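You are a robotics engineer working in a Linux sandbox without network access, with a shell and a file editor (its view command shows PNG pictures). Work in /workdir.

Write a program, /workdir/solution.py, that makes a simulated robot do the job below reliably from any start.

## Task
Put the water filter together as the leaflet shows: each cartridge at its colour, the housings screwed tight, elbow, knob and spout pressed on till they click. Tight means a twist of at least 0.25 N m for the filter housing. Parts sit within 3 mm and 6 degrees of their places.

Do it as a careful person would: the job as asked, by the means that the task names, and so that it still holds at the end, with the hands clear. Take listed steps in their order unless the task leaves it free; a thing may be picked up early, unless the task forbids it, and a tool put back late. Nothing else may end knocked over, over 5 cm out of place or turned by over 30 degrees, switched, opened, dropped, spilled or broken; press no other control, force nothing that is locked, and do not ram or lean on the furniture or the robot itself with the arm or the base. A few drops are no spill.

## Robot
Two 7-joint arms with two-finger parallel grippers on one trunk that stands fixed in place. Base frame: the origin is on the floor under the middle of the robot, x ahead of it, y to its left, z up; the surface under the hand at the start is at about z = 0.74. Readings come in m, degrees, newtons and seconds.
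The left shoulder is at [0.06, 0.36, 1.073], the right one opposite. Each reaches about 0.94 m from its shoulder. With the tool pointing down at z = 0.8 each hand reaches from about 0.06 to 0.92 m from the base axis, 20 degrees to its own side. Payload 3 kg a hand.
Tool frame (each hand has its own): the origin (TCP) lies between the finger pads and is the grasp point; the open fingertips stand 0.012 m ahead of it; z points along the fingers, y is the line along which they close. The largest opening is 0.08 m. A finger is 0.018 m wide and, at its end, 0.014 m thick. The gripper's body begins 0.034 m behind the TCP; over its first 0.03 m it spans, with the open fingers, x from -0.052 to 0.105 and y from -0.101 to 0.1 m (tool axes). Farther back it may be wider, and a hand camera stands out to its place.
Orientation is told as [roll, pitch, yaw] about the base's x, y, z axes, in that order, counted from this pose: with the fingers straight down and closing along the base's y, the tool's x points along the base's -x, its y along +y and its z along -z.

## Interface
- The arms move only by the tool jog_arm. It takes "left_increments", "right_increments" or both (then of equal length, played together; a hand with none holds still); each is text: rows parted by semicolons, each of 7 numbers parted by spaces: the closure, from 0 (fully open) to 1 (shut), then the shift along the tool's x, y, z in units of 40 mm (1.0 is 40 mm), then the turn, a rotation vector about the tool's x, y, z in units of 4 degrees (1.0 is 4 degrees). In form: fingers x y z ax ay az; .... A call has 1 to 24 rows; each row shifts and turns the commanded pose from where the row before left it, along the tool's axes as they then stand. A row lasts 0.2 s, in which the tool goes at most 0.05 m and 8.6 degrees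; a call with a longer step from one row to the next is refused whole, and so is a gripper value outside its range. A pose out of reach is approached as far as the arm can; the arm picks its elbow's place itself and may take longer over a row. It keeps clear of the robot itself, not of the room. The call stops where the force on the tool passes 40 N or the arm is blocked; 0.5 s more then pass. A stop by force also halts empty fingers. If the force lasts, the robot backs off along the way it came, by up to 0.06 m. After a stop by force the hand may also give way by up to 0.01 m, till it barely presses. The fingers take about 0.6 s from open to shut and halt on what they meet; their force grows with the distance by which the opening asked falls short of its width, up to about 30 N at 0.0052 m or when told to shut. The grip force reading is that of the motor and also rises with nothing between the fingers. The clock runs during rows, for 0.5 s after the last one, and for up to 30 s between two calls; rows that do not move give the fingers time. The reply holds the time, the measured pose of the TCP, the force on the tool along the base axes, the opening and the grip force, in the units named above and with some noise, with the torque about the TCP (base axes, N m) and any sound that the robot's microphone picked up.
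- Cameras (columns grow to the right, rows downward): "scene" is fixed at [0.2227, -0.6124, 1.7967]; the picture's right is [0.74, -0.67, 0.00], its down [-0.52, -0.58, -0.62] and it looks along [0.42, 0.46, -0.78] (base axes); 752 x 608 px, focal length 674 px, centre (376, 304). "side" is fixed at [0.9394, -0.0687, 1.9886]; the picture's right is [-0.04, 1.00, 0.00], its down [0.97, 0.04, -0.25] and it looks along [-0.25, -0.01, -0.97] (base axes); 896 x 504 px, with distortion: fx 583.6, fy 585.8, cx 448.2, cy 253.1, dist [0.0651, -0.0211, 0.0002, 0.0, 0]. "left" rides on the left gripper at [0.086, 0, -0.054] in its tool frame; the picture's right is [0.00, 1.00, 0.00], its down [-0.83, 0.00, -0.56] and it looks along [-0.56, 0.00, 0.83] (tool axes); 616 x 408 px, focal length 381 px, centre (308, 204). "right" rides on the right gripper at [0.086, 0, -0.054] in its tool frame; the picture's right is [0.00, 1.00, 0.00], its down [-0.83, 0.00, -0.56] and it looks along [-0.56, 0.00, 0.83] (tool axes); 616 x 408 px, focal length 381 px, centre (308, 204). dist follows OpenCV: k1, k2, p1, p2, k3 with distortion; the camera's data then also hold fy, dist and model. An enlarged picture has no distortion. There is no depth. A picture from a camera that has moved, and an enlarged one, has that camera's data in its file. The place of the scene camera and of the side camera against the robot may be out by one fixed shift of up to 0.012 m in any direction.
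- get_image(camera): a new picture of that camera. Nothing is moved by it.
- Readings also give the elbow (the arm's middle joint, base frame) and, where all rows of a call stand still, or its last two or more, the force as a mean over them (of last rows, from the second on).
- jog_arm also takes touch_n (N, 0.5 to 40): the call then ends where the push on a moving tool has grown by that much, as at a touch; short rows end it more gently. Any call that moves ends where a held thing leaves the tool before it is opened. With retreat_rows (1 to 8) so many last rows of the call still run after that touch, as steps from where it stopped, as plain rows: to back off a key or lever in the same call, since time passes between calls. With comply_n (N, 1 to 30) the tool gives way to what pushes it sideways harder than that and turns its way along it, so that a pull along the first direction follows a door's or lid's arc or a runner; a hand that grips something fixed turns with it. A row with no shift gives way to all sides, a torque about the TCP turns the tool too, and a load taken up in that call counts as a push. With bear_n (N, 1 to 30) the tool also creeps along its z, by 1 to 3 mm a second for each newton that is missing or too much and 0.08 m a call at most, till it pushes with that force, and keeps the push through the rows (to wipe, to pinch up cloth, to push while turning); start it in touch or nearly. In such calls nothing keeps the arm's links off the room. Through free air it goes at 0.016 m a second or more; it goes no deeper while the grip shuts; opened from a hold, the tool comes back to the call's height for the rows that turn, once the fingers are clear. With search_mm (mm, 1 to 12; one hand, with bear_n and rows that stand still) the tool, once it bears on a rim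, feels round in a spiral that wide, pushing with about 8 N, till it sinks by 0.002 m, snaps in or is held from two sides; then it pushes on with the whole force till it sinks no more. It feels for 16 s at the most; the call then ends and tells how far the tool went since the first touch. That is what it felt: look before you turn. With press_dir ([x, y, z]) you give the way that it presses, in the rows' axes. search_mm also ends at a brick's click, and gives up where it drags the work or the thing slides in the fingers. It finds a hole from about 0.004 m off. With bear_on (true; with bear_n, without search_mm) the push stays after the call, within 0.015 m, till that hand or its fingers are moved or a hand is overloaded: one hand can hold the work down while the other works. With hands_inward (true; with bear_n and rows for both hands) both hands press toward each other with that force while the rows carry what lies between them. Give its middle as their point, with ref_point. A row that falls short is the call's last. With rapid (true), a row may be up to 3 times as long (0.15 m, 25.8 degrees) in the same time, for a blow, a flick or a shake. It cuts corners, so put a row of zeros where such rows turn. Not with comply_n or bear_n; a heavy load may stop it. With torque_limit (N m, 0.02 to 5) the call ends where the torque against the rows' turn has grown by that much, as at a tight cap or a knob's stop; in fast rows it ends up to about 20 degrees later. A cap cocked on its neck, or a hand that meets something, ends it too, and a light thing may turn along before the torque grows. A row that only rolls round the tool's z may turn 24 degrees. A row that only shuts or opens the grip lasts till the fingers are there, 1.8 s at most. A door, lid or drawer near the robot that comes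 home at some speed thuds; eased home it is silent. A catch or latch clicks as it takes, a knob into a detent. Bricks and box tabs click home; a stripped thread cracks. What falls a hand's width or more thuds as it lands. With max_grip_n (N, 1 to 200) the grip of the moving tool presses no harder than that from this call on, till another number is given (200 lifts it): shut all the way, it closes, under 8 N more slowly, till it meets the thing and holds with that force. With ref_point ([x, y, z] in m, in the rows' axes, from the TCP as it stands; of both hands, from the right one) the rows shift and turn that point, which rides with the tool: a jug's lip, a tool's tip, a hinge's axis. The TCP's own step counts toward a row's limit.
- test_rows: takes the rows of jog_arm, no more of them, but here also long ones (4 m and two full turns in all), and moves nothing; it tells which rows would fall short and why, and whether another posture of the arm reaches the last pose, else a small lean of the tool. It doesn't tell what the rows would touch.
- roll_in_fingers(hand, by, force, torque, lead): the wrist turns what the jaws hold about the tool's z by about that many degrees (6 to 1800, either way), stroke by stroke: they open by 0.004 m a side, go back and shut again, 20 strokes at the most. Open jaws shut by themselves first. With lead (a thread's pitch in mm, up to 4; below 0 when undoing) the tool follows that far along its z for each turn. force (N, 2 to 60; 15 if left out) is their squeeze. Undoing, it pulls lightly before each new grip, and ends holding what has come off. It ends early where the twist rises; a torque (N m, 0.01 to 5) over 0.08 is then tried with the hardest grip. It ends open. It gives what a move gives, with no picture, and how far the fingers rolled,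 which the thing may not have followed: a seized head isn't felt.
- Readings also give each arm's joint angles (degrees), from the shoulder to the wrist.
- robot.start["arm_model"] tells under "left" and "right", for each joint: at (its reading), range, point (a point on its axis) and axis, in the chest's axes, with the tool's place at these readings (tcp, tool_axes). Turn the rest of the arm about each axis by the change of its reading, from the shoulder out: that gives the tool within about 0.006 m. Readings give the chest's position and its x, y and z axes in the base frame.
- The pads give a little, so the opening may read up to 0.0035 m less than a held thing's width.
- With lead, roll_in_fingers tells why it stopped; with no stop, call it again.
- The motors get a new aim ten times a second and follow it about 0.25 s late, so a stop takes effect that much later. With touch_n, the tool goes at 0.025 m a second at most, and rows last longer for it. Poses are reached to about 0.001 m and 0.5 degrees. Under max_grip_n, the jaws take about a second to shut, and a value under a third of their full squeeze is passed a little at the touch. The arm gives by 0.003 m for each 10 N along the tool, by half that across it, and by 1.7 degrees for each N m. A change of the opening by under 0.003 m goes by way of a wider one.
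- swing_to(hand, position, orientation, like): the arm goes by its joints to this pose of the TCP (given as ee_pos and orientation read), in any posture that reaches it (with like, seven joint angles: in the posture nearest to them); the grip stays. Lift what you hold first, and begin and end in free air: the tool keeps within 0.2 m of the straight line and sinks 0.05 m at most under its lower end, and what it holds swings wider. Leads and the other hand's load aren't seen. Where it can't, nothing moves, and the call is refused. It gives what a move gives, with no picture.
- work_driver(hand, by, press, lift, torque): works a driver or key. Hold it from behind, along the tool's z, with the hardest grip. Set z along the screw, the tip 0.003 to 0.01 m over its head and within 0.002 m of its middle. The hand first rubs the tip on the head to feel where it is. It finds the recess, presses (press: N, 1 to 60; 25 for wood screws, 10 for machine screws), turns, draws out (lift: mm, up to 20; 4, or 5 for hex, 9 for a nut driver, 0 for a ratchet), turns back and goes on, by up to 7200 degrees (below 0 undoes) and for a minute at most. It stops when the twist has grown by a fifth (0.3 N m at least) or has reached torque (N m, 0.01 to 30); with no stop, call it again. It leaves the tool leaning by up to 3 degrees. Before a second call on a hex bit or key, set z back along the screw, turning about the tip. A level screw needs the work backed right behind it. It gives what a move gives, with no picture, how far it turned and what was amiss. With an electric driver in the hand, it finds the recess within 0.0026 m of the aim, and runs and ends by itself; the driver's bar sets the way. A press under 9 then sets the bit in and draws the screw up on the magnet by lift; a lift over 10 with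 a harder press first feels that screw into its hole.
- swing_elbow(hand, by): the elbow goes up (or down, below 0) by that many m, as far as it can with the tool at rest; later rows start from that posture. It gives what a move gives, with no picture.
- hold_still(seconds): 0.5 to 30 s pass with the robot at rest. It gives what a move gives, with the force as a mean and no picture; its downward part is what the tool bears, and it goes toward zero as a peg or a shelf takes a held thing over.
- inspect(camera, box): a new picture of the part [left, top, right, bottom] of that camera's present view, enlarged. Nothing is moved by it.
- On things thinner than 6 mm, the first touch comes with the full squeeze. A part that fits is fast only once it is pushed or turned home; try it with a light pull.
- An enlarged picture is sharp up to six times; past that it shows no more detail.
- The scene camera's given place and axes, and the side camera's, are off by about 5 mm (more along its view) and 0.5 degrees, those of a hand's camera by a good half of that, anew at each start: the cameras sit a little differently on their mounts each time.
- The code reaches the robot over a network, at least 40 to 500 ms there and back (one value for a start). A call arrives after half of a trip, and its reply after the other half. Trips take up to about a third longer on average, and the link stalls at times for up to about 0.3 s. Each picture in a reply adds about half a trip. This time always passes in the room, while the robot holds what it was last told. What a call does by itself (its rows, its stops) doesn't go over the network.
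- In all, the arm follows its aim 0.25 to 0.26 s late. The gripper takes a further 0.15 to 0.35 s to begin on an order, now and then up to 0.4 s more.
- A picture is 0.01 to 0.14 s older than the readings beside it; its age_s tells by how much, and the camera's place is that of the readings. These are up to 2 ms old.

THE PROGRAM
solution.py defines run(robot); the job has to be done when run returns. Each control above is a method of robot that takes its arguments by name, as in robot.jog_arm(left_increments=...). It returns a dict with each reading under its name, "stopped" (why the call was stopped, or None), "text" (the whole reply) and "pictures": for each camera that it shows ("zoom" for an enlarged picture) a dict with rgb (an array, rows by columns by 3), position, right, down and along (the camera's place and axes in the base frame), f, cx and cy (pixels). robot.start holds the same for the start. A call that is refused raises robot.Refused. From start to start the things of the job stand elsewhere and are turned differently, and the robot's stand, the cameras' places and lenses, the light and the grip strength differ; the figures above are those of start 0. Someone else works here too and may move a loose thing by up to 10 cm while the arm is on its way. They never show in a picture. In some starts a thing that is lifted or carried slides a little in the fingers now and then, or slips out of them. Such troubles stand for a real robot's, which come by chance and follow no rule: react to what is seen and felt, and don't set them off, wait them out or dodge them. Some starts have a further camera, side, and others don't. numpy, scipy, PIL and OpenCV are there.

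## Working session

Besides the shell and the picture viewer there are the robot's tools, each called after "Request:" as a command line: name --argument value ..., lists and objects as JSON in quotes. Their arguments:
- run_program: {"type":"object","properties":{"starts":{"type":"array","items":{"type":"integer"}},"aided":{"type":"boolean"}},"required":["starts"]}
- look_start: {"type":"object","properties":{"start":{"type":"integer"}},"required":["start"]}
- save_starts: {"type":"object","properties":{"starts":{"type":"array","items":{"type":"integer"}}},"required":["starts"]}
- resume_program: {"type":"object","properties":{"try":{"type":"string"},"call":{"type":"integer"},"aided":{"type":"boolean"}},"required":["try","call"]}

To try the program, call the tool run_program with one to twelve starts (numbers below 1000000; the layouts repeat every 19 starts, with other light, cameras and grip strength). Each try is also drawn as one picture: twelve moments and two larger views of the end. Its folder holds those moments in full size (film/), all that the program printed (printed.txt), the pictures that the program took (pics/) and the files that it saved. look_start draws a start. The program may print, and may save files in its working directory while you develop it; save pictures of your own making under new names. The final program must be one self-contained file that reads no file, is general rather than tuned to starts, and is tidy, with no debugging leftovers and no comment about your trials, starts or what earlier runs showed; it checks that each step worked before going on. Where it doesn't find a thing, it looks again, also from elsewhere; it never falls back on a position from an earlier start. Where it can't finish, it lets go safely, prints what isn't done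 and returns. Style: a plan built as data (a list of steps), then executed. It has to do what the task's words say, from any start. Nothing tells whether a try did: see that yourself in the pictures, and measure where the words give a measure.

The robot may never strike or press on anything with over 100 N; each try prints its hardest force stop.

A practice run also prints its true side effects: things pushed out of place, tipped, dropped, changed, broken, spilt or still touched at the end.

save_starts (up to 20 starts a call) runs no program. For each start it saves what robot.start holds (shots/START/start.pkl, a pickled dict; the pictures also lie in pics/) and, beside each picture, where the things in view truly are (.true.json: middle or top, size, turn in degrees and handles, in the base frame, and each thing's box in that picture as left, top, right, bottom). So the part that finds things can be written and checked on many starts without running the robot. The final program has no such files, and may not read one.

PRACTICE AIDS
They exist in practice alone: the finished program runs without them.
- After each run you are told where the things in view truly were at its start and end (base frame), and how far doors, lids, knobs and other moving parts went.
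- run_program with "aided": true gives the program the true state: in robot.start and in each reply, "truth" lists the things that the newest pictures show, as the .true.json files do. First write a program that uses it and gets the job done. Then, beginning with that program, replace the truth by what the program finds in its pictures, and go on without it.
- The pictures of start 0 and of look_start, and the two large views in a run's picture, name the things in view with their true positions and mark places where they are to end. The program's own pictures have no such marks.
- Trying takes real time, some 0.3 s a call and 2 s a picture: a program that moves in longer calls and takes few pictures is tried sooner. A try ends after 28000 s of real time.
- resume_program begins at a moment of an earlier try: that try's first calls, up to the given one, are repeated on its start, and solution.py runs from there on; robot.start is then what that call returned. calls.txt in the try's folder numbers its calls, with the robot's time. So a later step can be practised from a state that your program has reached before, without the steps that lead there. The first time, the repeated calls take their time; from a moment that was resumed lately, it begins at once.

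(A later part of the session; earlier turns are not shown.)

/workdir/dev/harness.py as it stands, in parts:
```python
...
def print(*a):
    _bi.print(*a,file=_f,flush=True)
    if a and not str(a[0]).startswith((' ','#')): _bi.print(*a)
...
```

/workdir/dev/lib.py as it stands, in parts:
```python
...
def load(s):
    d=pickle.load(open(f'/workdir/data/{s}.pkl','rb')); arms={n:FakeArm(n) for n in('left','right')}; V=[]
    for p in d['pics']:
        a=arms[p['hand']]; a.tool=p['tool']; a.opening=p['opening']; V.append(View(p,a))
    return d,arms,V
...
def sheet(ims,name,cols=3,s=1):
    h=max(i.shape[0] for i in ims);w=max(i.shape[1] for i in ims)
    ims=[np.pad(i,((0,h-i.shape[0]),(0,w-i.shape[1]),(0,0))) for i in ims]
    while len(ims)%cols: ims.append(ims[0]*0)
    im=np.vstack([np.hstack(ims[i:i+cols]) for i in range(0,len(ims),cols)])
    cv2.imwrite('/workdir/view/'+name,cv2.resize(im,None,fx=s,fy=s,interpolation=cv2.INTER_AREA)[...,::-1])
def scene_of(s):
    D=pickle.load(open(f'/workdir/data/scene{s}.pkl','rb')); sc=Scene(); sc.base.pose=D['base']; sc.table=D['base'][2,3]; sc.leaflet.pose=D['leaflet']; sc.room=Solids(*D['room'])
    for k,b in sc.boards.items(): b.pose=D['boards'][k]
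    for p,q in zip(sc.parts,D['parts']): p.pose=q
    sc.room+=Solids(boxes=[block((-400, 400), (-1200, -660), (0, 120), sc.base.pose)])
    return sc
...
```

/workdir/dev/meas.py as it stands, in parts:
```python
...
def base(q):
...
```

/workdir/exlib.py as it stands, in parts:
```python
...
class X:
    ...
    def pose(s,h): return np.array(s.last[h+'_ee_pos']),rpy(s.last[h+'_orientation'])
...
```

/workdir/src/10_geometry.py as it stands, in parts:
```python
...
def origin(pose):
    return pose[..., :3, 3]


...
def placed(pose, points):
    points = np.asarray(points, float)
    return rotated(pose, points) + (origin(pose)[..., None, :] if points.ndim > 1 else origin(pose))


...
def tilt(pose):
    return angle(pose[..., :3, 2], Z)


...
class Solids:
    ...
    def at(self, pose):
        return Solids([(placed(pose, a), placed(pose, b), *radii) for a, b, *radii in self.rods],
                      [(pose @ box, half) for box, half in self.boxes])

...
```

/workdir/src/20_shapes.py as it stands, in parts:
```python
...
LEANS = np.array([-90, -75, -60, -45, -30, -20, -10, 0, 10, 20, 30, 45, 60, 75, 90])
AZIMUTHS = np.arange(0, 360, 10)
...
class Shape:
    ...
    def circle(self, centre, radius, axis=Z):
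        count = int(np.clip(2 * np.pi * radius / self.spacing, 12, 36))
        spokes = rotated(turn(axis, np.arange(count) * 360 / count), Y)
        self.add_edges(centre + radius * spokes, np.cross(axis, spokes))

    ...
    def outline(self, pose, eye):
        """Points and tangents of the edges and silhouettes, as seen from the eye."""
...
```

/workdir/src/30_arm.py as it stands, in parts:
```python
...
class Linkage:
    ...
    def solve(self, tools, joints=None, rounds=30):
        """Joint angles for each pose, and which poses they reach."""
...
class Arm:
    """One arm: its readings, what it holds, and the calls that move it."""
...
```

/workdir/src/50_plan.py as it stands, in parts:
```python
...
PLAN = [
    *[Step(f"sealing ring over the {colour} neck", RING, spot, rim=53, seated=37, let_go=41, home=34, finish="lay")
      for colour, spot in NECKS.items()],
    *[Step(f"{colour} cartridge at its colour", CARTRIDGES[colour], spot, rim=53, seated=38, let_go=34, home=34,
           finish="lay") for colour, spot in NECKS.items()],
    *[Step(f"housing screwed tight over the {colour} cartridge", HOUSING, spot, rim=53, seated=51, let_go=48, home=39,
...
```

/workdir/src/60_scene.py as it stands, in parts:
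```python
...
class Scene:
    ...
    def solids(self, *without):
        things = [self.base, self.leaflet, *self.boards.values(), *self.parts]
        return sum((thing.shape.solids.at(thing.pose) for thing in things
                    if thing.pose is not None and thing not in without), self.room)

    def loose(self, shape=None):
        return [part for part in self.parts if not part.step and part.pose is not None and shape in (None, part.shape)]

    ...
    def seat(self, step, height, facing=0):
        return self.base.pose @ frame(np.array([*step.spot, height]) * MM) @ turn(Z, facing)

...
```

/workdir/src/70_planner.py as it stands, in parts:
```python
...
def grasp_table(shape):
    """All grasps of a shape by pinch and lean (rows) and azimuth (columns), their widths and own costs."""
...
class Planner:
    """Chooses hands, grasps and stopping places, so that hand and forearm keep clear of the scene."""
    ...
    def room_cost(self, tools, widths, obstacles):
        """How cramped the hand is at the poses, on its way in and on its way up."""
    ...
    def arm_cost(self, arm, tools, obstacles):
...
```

```bash
cd /workdir; for s in 6 7 17; do echo == $s; dev/sm 019_start$s 12 | head -40; done; grep REFUSED runs/019_start{7,17}/log.txt | cut -c1-400
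```

```text
== 6
46 STEP 12 spout clicked onto its post at call 46 real 142s cpu 45s
46 LEG spout [856.5 -271.8 759.9] tilt 94 -> [420. -100. 741.4] right p2 a-90 t5 r83/70 c7.3
52 watch spout [840.6 -198. 763.8] err [1.5 4.1 1.2] tilt 94.5/94
61 load spout dtool [1.1 1.1 0.6] [0. 0.4 -0.8] sup 0.51 err [0.3 0.7 -3.6] tilt 1.0/0
71 watch spout [421.8 -99.3 741.4] err [-0.6 0.2 -1.1] tilt 0.0/0
71 carried spout None
71 LEG spout [444.4 -108.8 811.9] tilt 0 -> home right p4 a0 t0 r157/90 c0.5
77 watch spout [422.5 -99.8 741.4] err [0.2 0.2 -1.1] tilt 0.0/0
87 load spout dtool [-0.5 0.4 -0. ] [0.3 -0.2 -0.5] sup 0.69 err [-0.2 -0.2 -0.9] tilt 0.5/0
90 load spout dtool [0.4 0.3 0.2] [-0.3 0.6 0.8] sup 0.80 err [-0.3 0.8 -1.1] tilt 0.9/0
97 w 0.0092 [heard: snap,"r2 TOUCH
104 watch spout [676.6 -121.4 775.4] err [-0.3 0.2 -1.1] tilt 0.0/0
104 carried spout (array([0.4,0. ,34. ]),np.True_)
106 The water filter is put together.
106 END real 286s cpu 54s pics 33
== 7
45 STEP 12 spout clicked onto its post at call 45 real 155s cpu 45s
45 LEG spout [837.7 -240.5 753.6] tilt 89 -> [460. 0. 740.9] right p2 a-75 t14 r-2/80 c5.8
51 watch spout [908.5 -217.9 753.4] err [3.6 -0.1 0.1] tilt 89.3/90
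60 60 swing_to REFUSED it found no way there; nothing moved {hand: right,position: 
60 spout clicke..nto its post: it found no way there
62 load spout dtool [-0.4 0.2 -0.5] [0.1 -0.1 0.2] sup 0.62 err [3. -0.2 0.6] tilt 92.2/93
75 LEG spout [400. -80.7 750.3] tilt 94 -> [400. 120. 740.9] left p2 a-90 t4 r0/-80 c7.0
82 watch spout [470.1 -56.6 756.1] err [3.8 -0.7 0.2] tilt 93.9/94
92 load spout dtool [0.3 -0.5 0.9] [0.1 1.1 0.7] sup 0.61 err [-0.7 -0.4 -4.3] tilt 1.4/1
102 spout clicke..nto its post: the spout is not where it was
166 spout clicke..nto its post: no spout is to be seen
225 spout clicke..nto its post: no spout is to be seen
284 spout clicke..nto its post: no spout is to be seen
284 CRASH RuntimeError: harness limit
284 
284 END real 743s cpu 142s pics 119
== 17
45 STEP 12 spout clicked onto its post at call 45 real 151s cpu 39s
45 LEG housing [745.5 -251.1 802.6] tilt 0 -> [400. 20. 740.8] right p0 a0 t0 r-170/-40 c0.0
51 watch housing [745.1 -251. 748.8] err [1.1 -0. 0.6] tilt 0.1/0
60 load housing dtool [-1.1 -0.2 -0.2] [0.1 -0.2 0. ] sup 0.62 err [-0.6 0.5 0.7] tilt 0.4/0
70 watch housing [401. 20.1 740.8] err [-0. 0.1 0.6] tilt 0.1/0
70 carried housing None
70 LEG spout [740.1 -174. 759.5] tilt 94 -> [460. 180. 740.8] right p2 a-75 t19 r174/140 c6.4
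76 watch spout [667. -191.5 763.2] err [-2.6 0.6 -0.2] tilt 93.3/94
85 load spout dtool [-0.8 0.4 0.1] [-0.2 -0.3 -0.1] sup 0.62 err [-0. 0.8 -3. ] tilt 0.4/0
95 spout clicke..nto its post: the spout is not where it was
102 LEG spout [525.8 212.8 750.5] tilt 93 -> [530.5 204.4 753.8] right p0 a75 t18 r28/180 c13.3
109 watch spout [473.6 158.4 755.5] err [-2.4 -1.4 -0.2] tilt 94.1/94
119 load spout dtool [-0.1 0. 0.1] [-0. -0.1 0. ] sup 0.72 err [2.3 -0.5 -0.1] tilt 90.0/90
129 watch spout [531.3 203.5 755.7] err [3.2 -0.7 2.5] tilt 93.6/94
129 carried spout None
129 LEG spout [461.2 178.3 752.5] tilt 94 -> [460. 180. 740.8] right p2 a-75 t19 r1/140 c7.2
135 watch spout [532.6 203.9 754.4] err [4.5 -0.4 -0.5] tilt 93.7/94
143 143 swing_to REFUSED it found no way there; nothing moved {hand: right,position:
143 spout clicke..nto its post: it found no way there
145 load spout dtool [-0.4 -0. -1.3] [-0.1 -0.5 0.3] sup 0.69 err [3.8 -0.2 0.1] tilt 92.4/92
158 LEG spout [399.1 -179.8 751. ] tilt 94 -> [460. 180. 740.8] left p2 a-75 t19 r1/70 c7.2
165 watch spout [468.6 -154.6 755.9] err [3.4 -0.4 1. ] tilt 92.9/94
175 load spout dtool [-4.8 -1.1 -5.4] [0.1 -4.3 1. ] sup 0.64 err [1.1 1.9 -6.3] tilt 4.3/2
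185 spout clicke..nto its post: the spout is not where it was
191 LEG spout [516.7 178.3 749.2] tilt 93 -> [460. 180. 740.8] right p2 a-90 t3 r164/140 c8.2
198 watch spout [455.3 220.7 755.7] err [-1.9 -0.2 0.2] tilt 93.4/94
207 load spout dtool [-2.3 1.1 -0.3] [-0.3 -0.1 -0.8] sup 0.68 err [-0.8 -0.2 -3.3] tilt 0.6/1
217 spout clicke..nto its post: the spout is not where it was
224 LEG spout [401.4 142.1 752.9] tilt 95 -> [460. 180. 740.8] right p2 a-90 t7 r30/140 c7.8
231 watch spout [450.6 198.5 755.6] err [3.6 1.5 -0.6] tilt 95.4/94
240 240 swing_to REFUSED it found no way there; nothing moved {hand: right,position:
240 spout clicke..nto its post: it found no way there
240 CRASH RuntimeError: harness limit
240 
240 END real 689s cpu 81s pics 68
runs/019_start7/log.txt:   60 swing_to REFUSED it found no way there; nothing moved {'hand': 'right', 'position': [0.4607577944928611, 0.004297666130369343, 1.0608084728981158], 'orientation': [-1.2722218725854067e-14, 74.7287617171689, 79.99999999999997], 'like': [55.28541914461516, 44.89145165816793, -0.03143763459262291, 65.13874355195513, -36.376143210578064, 137.12798359360306, -35.3064677795
runs/019_start17/log.txt:   143 swing_to REFUSED it found no way there; nothing moved {'hand': 'right', 'position': [0.45602524244056314, 0.18333521760214327, 0.9709897484439175], 'orientation': [0.0, 75.09813355649314, 140.0], 'like': [71.51462689726762, 46.04908072097003, -0.7238726417619568, 79.23020660535967, -65.15157666702751, 97.44988494787883, -50.3857834330016]}
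runs/019_start17/log.txt:   240 swing_to REFUSED it found no way there; nothing moved {'hand': 'right', 'position': [0.45615033045934644, 0.1832302562917175, 0.9706051231348877], 'orientation': [-179.99999999999304, 89.98066234284146, -39.99999999999302], 'like': [73.37552075903396, 52.627393950502984, -0.9675620438344316, 75.44735168278388, -74.92782632953907, 107.31098647576283, -49.768828815617
```

View /workdir/runs/019_start7/film.png

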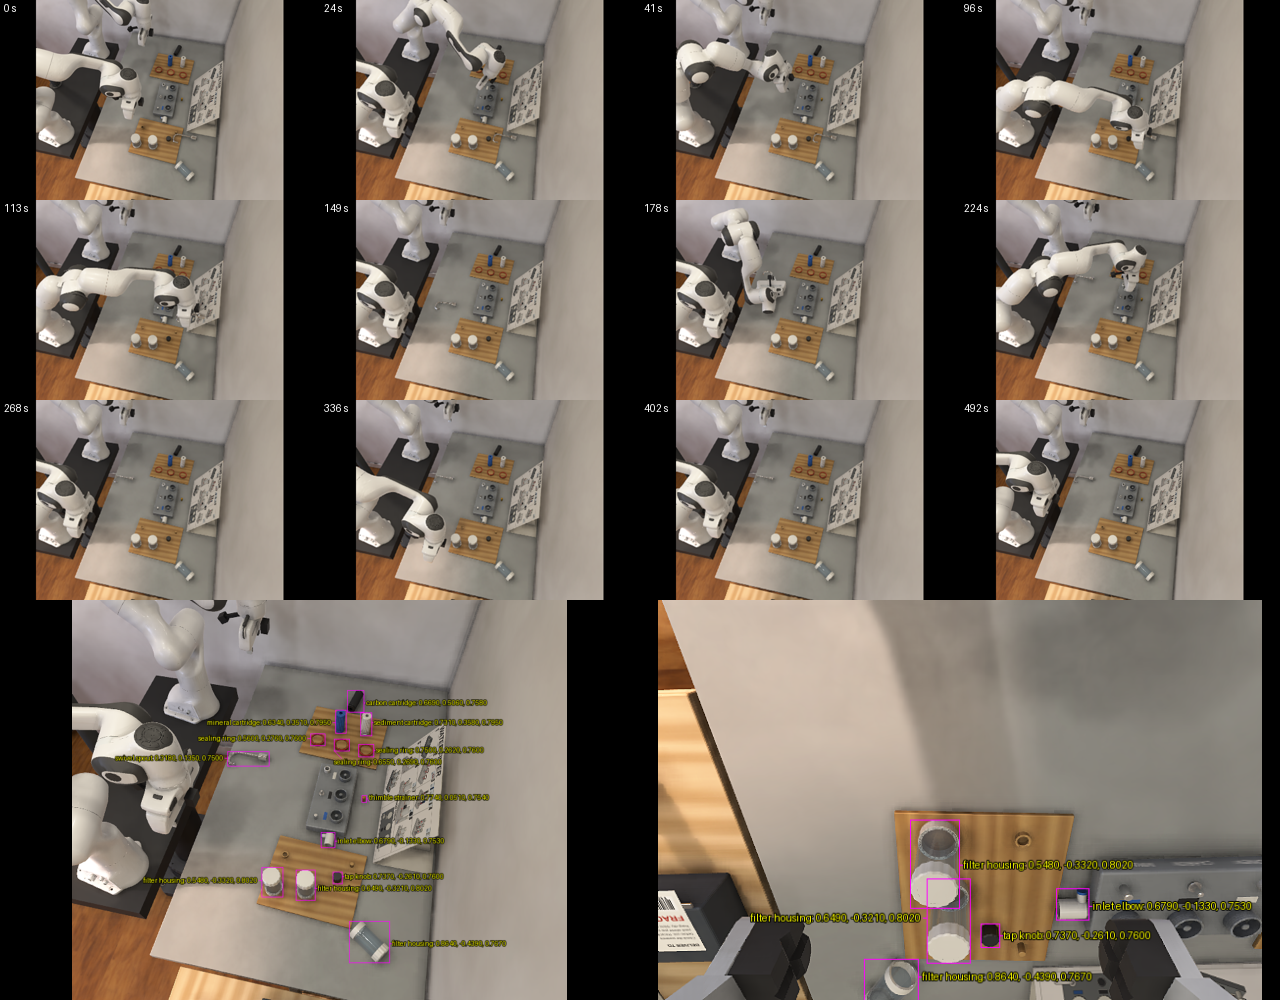

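```bash
cd /workdir; dev/ln 019_start6 62 69; echo; dev/ln 019_start7 93 100; echo; dev/ln 019_start17 86 93; echo;  dev/ln 019_start17 208 214; echo; dev/sm 017_start11 12 | head -30
```

```text
 62 t112 swing r [422. -95.9 968.4] [-87.8,89.4,-17.9] F [0.0,0.1,-1.7] M [0.0,0.0,0.0] w 0.0089 
 63 t115 r (14,1.00) [421.7 -95.2 828.9] [-71.5,88.8,-1.6] F [-0.1,-0.34,-0.76] M [0.03,-0.01,-0.01] w 0.0089 
 64 t117 r (3,1.00) {touch_n: 3} [422.7 -96.2 812.8] [-73.3,88.9,-3.4] F [0.5,-1.0,-0.1] M [0.02,0.02,0.0] w 0.0089 ["r3 TOUCH
 65 t118 r (1,0.73) [422.6 -96.2 812.8] [-73.6,88.9,-3.7] F [-0.02,-0.09,0.15] M [0.02,-0.01,0.0] w 0.0206 
 66 t119 r (4,0.73) [437.3 -54. 812.9] [-70.5,88.9,-0.6] F [0.6,-0.3,-0.3] M [-0.01,0.02,-0.01] w 0.0206 
 67 t121 r (3,0.00) [437.3 -54. 813.1] [-72.2,88.9,-2.3] F [-0.04,-0.11,0.09] M [0.04,-0.05,-0.02] w 0.0799 
 69 t123 r (5,0.00) [437.1 -53.5 956.2] [-67.5,88.9,2.4] F [0.0,0.0,1.1] M [-0.03,0.02,0.01] w 0.0799 

 93 t172 swing l [400.7 116.2 969.8] [26.6,88.8,-53.7] F [0.3,0.5,-0.8] M [-0.01,0.0,0.01] w 0.0092 
 94 t176 l (14,1.00) [399.9 116.8 830.8] [37.8,88.5,-42.1] F [0.27,-0.42,-0.75] M [0.01,0.0,-0.01] w 0.0092 
 95 t178 l (3,1.00) {touch_n: 3} [399.6 118. 813.7] [39.1,88.6,-40.8] F [-0.1,-0.3,-0.5] M [0.01,-0.05,-0.02] w 0.0092 ["r3 TOUCH
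 96 t179 l (1,0.73) [400.4 117.8 813.7] [39.4,88.6,-40.5] F [-0.02,-0.14,0.23] M [0.02,-0.01,0.02] w 0.0208 
 97 t180 l (4,0.73) [407.2 73.7 813.9] [37.7,88.6,-42.1] F [-0.1,-0.3,-0.1] M [-0.03,0.0,-0.01] w 0.0208 
 98 t183 l (3,0.00) [407.4 73.8 814. ] [38.9,88.6,-41.0] F [0.14,-0.06,-0.03] M [-0.01,0.0,0.02] w 0.0802 
 100 t185 l (5,0.00) [406.1 73.6 953.7] [35.1,88.5,-44.8] F [-0.3,-0.2,-0.4] M [0.02,-0.01,0.01] w 0.0802 

 86 t189 swing r [456.6 183.4 972. ] [-1.3,74.9,138.9] F [-0.8,-0.4,-1.3] M [-0.01,-0.02,-0.01] w 0.0089 
 87 t192 r (14,1.00) [455.6 183. 832.9] [-0.6,75.3,139.6] F [0.11,0.07,-0.99] M [-0.02,-0.01,0.0] w 0.0089 
 88 t194 r (3,1.00) {touch_n: 3} [456.1 182.2 816.4] [-0.5,75.3,139.6] F [-0.4,0.2,1.1] M [-0.05,0.02,0.0] w 0.0089 ["r3 TOUCH
 89 t196 r (1,0.73) [455.7 182.9 816.3] [-0.5,75.3,139.7] F [-0.1,0.2,-0.14] M [-0.02,0.01,-0.03] w 0.0211 
 90 t197 r (4,0.73) [422.4 210.4 827.6] [-0.5,75.3,139.7] F [0.5,0.0,-0.2] M [-0.05,0.03,0.01] w 0.0208 
 91 t200 r (3,0.00) [422.2 210.6 827.7] [-0.5,75.3,139.7] F [0.09,-0.01,0.08] M [-0.01,-0.01,0.02] w 0.0794 
 93 t202 r (4,0.00) [422.5 210.9 936. ] [0.0,75.3,140.2] F [-0.2,-0.3,-0.3] M [0.01,-0.02,0.01] w 0.0794 

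 208 t427 swing r [456.8 182.9 972. ] [-84.0,89.2,56.0] F [-0.5,0.4,-0.4] M [0.01,0.0,0.01] w 0.0087 
 209 t431 r (14,1.00) [456.9 182.9 832.9] [-85.9,89.1,54.6] F [-0.17,0.13,-0.85] M [0.02,0.01,-0.01] w 0.0087 
 210 t433 r (3,1.00) {touch_n: 3} [457.6 183.6 816.4] [-85.9,89.1,54.6] F [0.2,-0.6,-0.8] M [0.0,-0.04,0.02] w 0.0087 ["r3 TOUCH
 211 t435 r (1,0.74) [457.2 182.7 816.4] [-86.1,89.1,54.3] F [-0.05,-0.12,0.05] M [0.02,-0.02,-0.02] w 0.0211 
 212 t437 r (4,0.74) [422.2 210.6 815.9] [-83.6,89.1,56.8] F [-0.2,0.5,0.3] M [0.03,0.01,-0.04] w 0.0211 
 213 t439 r (3,0.00) [422.1 210.9 815.9] [-86.9,89.1,53.5] F [0.11,-0.25,-0.08] M [-0.01,0.02,0.01] w 0.0801 

704 STEP 12 spout clicked onto its post at call 704 real 2054s cpu 100s
704 LEG spout [837.7 -278.1 755.2] tilt 95 -> seat right p1 a-90 t7 r167/-80 c7.7
710 watch spout [765.6 -288.1 765. ] err [-0.9 0.2 0.8] tilt 95.4/96
721 load spout dtool [0.3 1.8 -0.4] [-0. -0.4 -1.2] sup 0.46 err [-0.3 -0.4 -1.4] tilt 1.4/1
724 load spout dtool [-0. 0. -0.2] [0.1 -0.1 0.1] sup 0.67 err [0.2 -1.1 -1.2] tilt 0.0/2
730 load spout dtool [-0.1 -0.1 0.1] [0. 0. 0.2] sup 0.70 err [-0.4 -1.1 -2.1] tilt 0.2/2
732 load spout dtool [-0.1 -0.2 -0.2] [0. -0.2 0.3] sup 0.68 err [0.5 -1.3 -1.2] tilt 0.5/2
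739 w 0.0085 [the right tool went since the first touch: [0.0002,-0.0039,-0.022],heard: 
740 load spout dtool [-1.7 0.1 4. ] [0. 4.4 -0. ] sup 0.65 err [1.1 -2.6 -3. ] tilt 5.3/0
741 spout clicked onto its post: drawing back: r1 TOUCH
743 w 0.0085 [heard: pop]
745 load spout dtool [-0.1 -0.5 -5.9] [0.2 -6.7 0.6] sup 0.54 err [2.5 -2.2 1.2] tilt 98.7/97
758 LEG spout [499.6 -80.3 751.9] tilt 95 -> seat right p1 a60 t35 r140/90 c6.5
764 watch spout [569.6 -108.6 757.3] err [2.7 -1.7 0.5] tilt 96.8/94
775 load spout dtool [-4.1 0.2 3.7] [-0.1 -5.3 0. ] sup 0.39 err [-0.6 -0.4 -2.5] tilt 5.6/2
775 base False [0. 0. 0.] 0.19 sup 0.00 err [1. 3.7 17.4] tilt 0.1/0
779 spout clicked onto its post: the base is not to be seen
782 load spout dtool [-4.8 0.2 4.3] [0. -4.3 0. ] sup 0.47 err [-1.6 0.1 -1. ] tilt 87.7/95
795 LEG spout [499.8 -80.9 750.9] tilt 94 -> seat right p1 a60 t34 r39/90 c6.2
801 watch spout [459.7 -144.2 758.5] err [-2.3 -0.9 2.2] tilt 96.1/94
810 load spout dtool [-1.3 -0.3 1.5] [-0. -1.3 -0.4] sup 0.38 err [-1.2 -2.4 -2.4] tilt 1.4/2
810 base False [0. 0. 0.] 0.19 sup 0.00 err [1. 3.7 17.4] tilt 0.1/0
814 spout clicked onto its post: the base is not to be seen
817 load spout dtool [-3.9 1.2 6.1] [-0.1 -6.3 0.9] sup 0.48 err [-2.6 -0.4 2.5] tilt 85.8/92
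830 LEG spout [500.1 -79.1 750.4] tilt 94 -> seat right p1 a60 t34 r40/90 c6.3
836 watch spout [460.8 -142.8 757.1] err [-2.8 -1.1 1.6] tilt 95.7/94
846 load spout dtool [-0.3 -0.7 0.6] [0.1 -0.3 -0.6] sup 0.38 err [-1.1 -0.6 -3.1] tilt 0.7/2
846 base False [0. 0. 0.] 0.19 sup 0.00 err [1. 3.7 17.4] tilt 0.1/0
850 spout clicked onto its post: the base is not to be seen
853 load spout dtool [-4. 1.5 7. ] [-0.1 -5.2 1.3] sup 0.49 err [-2.3 -0.9 -1.1] tilt 86.8/91
```

```bash
cd /workdir/dev; cat > t_why.py <<'E'
from lib import *
def setup(s):
    st=pickle.load(open(f'/workdir/shots/{s}/start.pkl','rb')); rob=types.SimpleNamespace(start=st)
    arms=[Arm(rob,n,dict(st)) for n in('left','right')]
    sc=scene_of(s); return sc,Planner(sc,arms),arms
if __name__=='__main__':
  for a in sys.argv[1:]:
    s,name=a.split(':'); s=int(s); sc,pl,arms=setup(s)
    k=min(i for i,st in enumerate(PLAN) if st.shape.name.startswith(name))
    for step in PLAN[:k]:
        for p in sc.loose(step.shape)[:1]: p.step=step; p.pose=sc.seat(step,step.home,step.facing or 0)
    for part in sc.loose(PLAN[k].shape):
        if tilt(part.pose)<10: continue
        G,W,O=grasp_table(part.shape); ob=sc.solids(part)
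        r,c=np.nonzero(np.isfinite(O)); tools=part.pose@G[r,c]; ok=tools[:,2,2]<0.1
        room=np.full(len(r),np.inf); room[ok]=pl.room_cost(tools[ok],W[r][ok],ob)
        reach=np.array([a.linkage.solve(tools)[1] for a in arms]); full=np.array([pl.arm_cost(a,tools,ob)[0] for a in arms])
        ax=part.pose[:3,2]
        print(s,part.shape.name,'base',origin(sc.base.pose)*1e3,'origin',origin(part.pose)*1e3,'bearing %.0f tilt %.0f'%(np.degrees(np.arctan2(ax[1],ax[0])),tilt(part.pose)),'y_up %.1f'%part.pose[2,1],'room',np.isfinite(room).sum(),'reach',(reach&np.isfinite(room)).sum(1),'ok',np.isfinite(full+room).sum(1))
        tot=(full+room+O[r,c]).min(0)
        print('    ',[f"p{r[i]//15} a{LEANS[r[i]%15]} z{AZIMUTHS[c[i]]} c{tot[i]:.1f}" for i in np.argsort(tot)[:7] if np.isfinite(tot[i])])
E
OMP_NUM_THREADS=1 python t_why.py 0:spo 1:spo 2:spo 10:spo 16:spo 11:spo 3:spo 4:spo 5:spo 6:spo 7:spo 12:spo 13:spo 14:spo 17:spo 18:spo 4:hou 7:hou 14:hou 8:whi 8:elb 14:elb 7:elb 18:elb
```

```text
0 spout base [766.5 -22.9 741.1] origin [ 930.8 -393.   755.4] bearing 76 tilt 92 y_up 1.0 room 10 reach [0 0] ok [0 0]
     []
1 spout base [666.7 -22.5 740.7] origin [ 850.1 -336.7  753.2] bearing 139 tilt 88 y_up 1.0 room 0 reach [0 0] ok [0 0]
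     []
2 spout base [666.8 128.3 740.1] origin [ 899.7 -142.9  754.1] bearing 147 tilt 89 y_up 1.0 room 2 reach [0 0] ok [0 0]
     []
10 spout base [666.9  77.6 740.7] origin [ 828.6 -284.3  755.1] bearing 83 tilt 91 y_up 1.0 room 5 reach [0 0] ok [0 0]
     []
16 spout base [666.7 -72.2 740.8] origin [ 826.6 -356.6  758.9] bearing 92 tilt 94 y_up 1.0 room 2 reach [0 0] ok [0 0]
     []
11 spout base [717.4 -21.2 740.8] origin [ 764.2 -287.1  764.3] bearing -13 tilt 95 y_up 1.0 room 16 reach [0 8] ok [0 8]
     ['p0 a-90 z100 c1.6', 'p0 a90 z280 c1.6', 'p0 a90 z270 c1.7', 'p0 a-90 z90 c1.7', 'p1 a-90 z100 c2.1', 'p1 a90 z280 c2.1', 'p1 a90 z270 c2.3']
3 spout base [666.6  27.6 741.2] origin [ 716.4 -283.6  765.6] bearing 7 tilt 95 y_up 1.0 room 33 reach [ 0 24] ok [ 0 24]
     ['p0 a75 z280 c1.2', 'p0 a-75 z100 c1.2', 'p0 a-75 z90 c1.3', 'p0 a75 z270 c1.3', 'p0 a90 z280 c1.4', 'p0 a-90 z100 c1.5', 'p0 a-90 z90 c1.6']
4 spout base [666.9 -71.8 740.6] origin [ 887.3 -490.6  752.2] bearing 106 tilt 91 y_up 1.0 room 12 reach [0 4] ok [0 4]
     ['p3 a75 z260 c2.6', 'p3 a-75 z80 c2.6', 'p3 a90 z260 c2.8', 'p3 a-90 z80 c2.8']
5 spout base [666.5 128.1 740. ] origin [911.4 -72.8 757.2] bearing -157 tilt 94 y_up 1.0 room 3 reach [0 3] ok [0 3]
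     ['p3 a-75 z90 c2.4', 'p3 a-90 z90 c3.1', 'p3 a60 z270 c3.5']
6 spout base [716.8 -21.7 741.4] origin [ 840.7 -199.1  764.6] bearing -97 tilt 94 y_up 1.0 room 8 reach [0 8] ok [0 8]
     ['p2 a75 z270 c2.1', 'p2 a-75 z90 c2.1', 'p2 a-90 z90 c2.6', 'p3 a75 z270 c2.7', 'p3 a-75 z90 c2.7', 'p3 a-90 z90 c2.7', 'p2 a90 z270 c2.7']
7 spout base [667.4  28.5 740.5] origin [ 909.  -217.8  752.3] bearing 179 tilt 89 y_up 1.0 room 13 reach [ 0 12] ok [ 0 12]
     ['p2 a-75 z90 c1.3', 'p2 a75 z270 c1.5', 'p2 a90 z270 c2.0', 'p2 a-90 z90 c2.0', 'p2 a-75 z100 c2.1', 'p2 a-90 z80 c2.5', 'p2 a90 z260 c2.5']
12 spout base [716.9 -22.4 740.9] origin [ 870.6 -231.4  763.3] bearing -173 tilt 93 y_up 1.0 room 13 reach [ 0 11] ok [ 0 11]
     ['p0 a-75 z90 c1.3', 'p0 a75 z270 c1.3', 'p2 a-90 z90 c2.2', 'p2 a90 z270 c2.7', 'p0 a60 z270 c2.8', 'p3 a60 z270 c3.2', 'p2 a-75 z90 c3.3']
13 spout base [666.6 127.1 740.4] origin [672.  -87.8 763.2] bearing -60 tilt 94 y_up 1.0 room 20 reach [ 2 20] ok [ 2 20]
     ['p0 a60 z270 c1.1', 'p0 a75 z270 c1.2', 'p0 a-75 z90 c1.2', 'p0 a90 z270 c1.4', 'p0 a-90 z90 c1.4', 'p1 a75 z270 c1.6', 'p1 a-75 z90 c1.6']
14 spout base [666.7 -21.3 740.4] origin [ 664.  -381.5  764.4] bearing 10 tilt 95 y_up 1.0 room 25 reach [ 0 24] ok [ 0 24]
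     ['p0 a60 z270 c0.7', 'p0 a75 z270 c1.0', 'p0 a-75 z90 c1.1', 'p0 a90 z270 c1.4', 'p1 a75 z270 c1.4', 'p1 a-75 z90 c1.5', 'p0 a-90 z90 c1.5']
17 spout base [667.4 128.4 740.8] origin [ 667.7 -191.3  763.5] bearing -6 tilt 94 y_up 1.0 room 39 reach [ 0 33] ok [ 0 33]
     ['p0 a60 z270 c0.8', 'p0 a-75 z90 c1.0', 'p0 a75 z270 c1.0', 'p1 a-75 z90 c1.3', 'p1 a75 z270 c1.3', 'p0 a90 z270 c1.4', 'p0 a-90 z90 c1.4']
18 spout base [716.6  78.  740.7] origin [ 910.  -226.6  753.4] bearing -180 tilt 89 y_up 1.0 room 9 reach [0 5] ok [0 5]
     ['p0 a60 z270 c1.3', 'p3 a-75 z90 c2.6', 'p3 a75 z270 c2.6', 'p3 a90 z270 c2.7', 'p3 a-90 z90 c2.7']
4 housing base [666.9 -71.8 740.6] origin [ 676.7 -527.6  766.6] bearing -96 tilt 91 y_up -0.0 room 22 reach [ 0 22] ok [ 0 22]
     ['p0 a75 z350 c1.0', 'p0 a75 z0 c1.0', 'p0 a75 z10 c1.0', 'p0 a90 z0 c1.4', 'p0 a90 z350 c1.4', 'p0 a90 z10 c1.4', 'p1 a75 z350 c1.5']
4 housing base [666.9 -71.8 740.6] origin [ 830.4 -495.6  766.2] bearing -53 tilt 91 y_up 0.0 room 30 reach [0 0] ok [0 0]
     []
7 housing base [667.4  28.5 740.5] origin [ 820.9 -408.5  765.9] bearing -34 tilt 91 y_up 0.0 room 26 reach [0 0] ok [0 0]
     []
14 housing base [666.7 -21.3 740.4] origin [ 805.  -457.4  767.3] bearing -22 tilt 91 y_up 0.0 room 24 reach [0 0] ok [0 0]
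     []
8 white cartridge base [666.9 128.  740.2] origin [806.2 208.8 757.2] bearing 97 tilt 90 y_up 0.0 room 0 reach [0 0] ok [0 0]
     []
8 elbow base [666.9 128.  740.2] origin [616.1 -47.5 755.3] bearing 51 tilt 77 y_up -0.8 room 1 reach [1 1] ok [1 1]
     ['p1 a90 z60 c2.7']
14 elbow base [666.7 -21.3 740.4] origin [ 628.3 -214.5  754.6] bearing 76 tilt 89 y_up -1.0 room 3 reach [1 3] ok [1 3]
     ['p1 a90 z80 c1.8', 'p1 a90 z70 c2.0', 'p1 a75 z70 c3.0']
7 elbow base [667.4  28.5 740.5] origin [ 687.8 -153.8  754.5] bearing 91 tilt 89 y_up 1.0 room 0 reach [0 0] ok [0 0]
     []
18 elbow base [716.6  78.  740.7] origin [ 693.9 -119.4  754.9] bearing 111 tilt 89 y_up 1.0 room 4 reach [2 4] ok [2 4]
     ['p1 a90 z280 c1.9', 'p1 a-90 z100 c2.0', 'p1 a90 z290 c2.2', 'p1 a-90 z110 c2.6']
```

```bash
cd /workdir/dev; cat > t_top.py <<'E'
from t_why import *
ims=[]
for s in map(int,sys.argv[1:]):
    sc,pl,arms=setup(s); im=np.full((500,560,3),255,'u1')
    cy=sc.base.pose[1,3]-0.25*(1 if s!=8 else -0.2)
    px=lambda P:np.int32(np.stack([280-(P[...,1]-cy)*800,(1.05-P[...,0])*800],-1))
    for th,col in [(sc.base,(0,0,0)),(sc.leaflet,(0,160,0))]+[(b,(200,120,0)) for b in sc.boards.values()]+[(p,(0,0,255) if tilt(p.pose)<10 else (255,0,0)) for p in sc.parts if p.pose is not None]:
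        if th.pose is None: continue
        for u in px(th.shape.outline(th.pose,np.array([0.7,0,50]))[0]): cv2.circle(im,tuple(u.tolist()),1,col,-1)
        if th in sc.boards.values():
            for a,b,r,_ in th.shape.solids.at(th.pose).rods: cv2.circle(im,tuple(px(a).tolist()),int(r*800),col,1)
    for box,h in sc.base.shape.solids.at(sc.base.pose).boxes: cv2.polylines(im,[px(placed(box,h*np.array([[1,1,0],[1,-1,0],[-1,-1,0],[-1,1,0]])))],True,(0,0,0))
    for a in arms: cv2.circle(im,tuple(px(a.linkage.shoulder).tolist()),int(.806*800),(200,0,200),1)
    cv2.putText(im,str(s),(5,25),0,0.9,(0,0,0),2); cv2.rectangle(im,(0,0),(559,499),(0,0,0)); ims.append(im)
sheet(ims,'top.png',cols=3,s=0.9)
E
OMP_NUM_THREADS=1 python t_top.py 0 1 2 10 16 4 7 14 8
```

```text
(no output)
```

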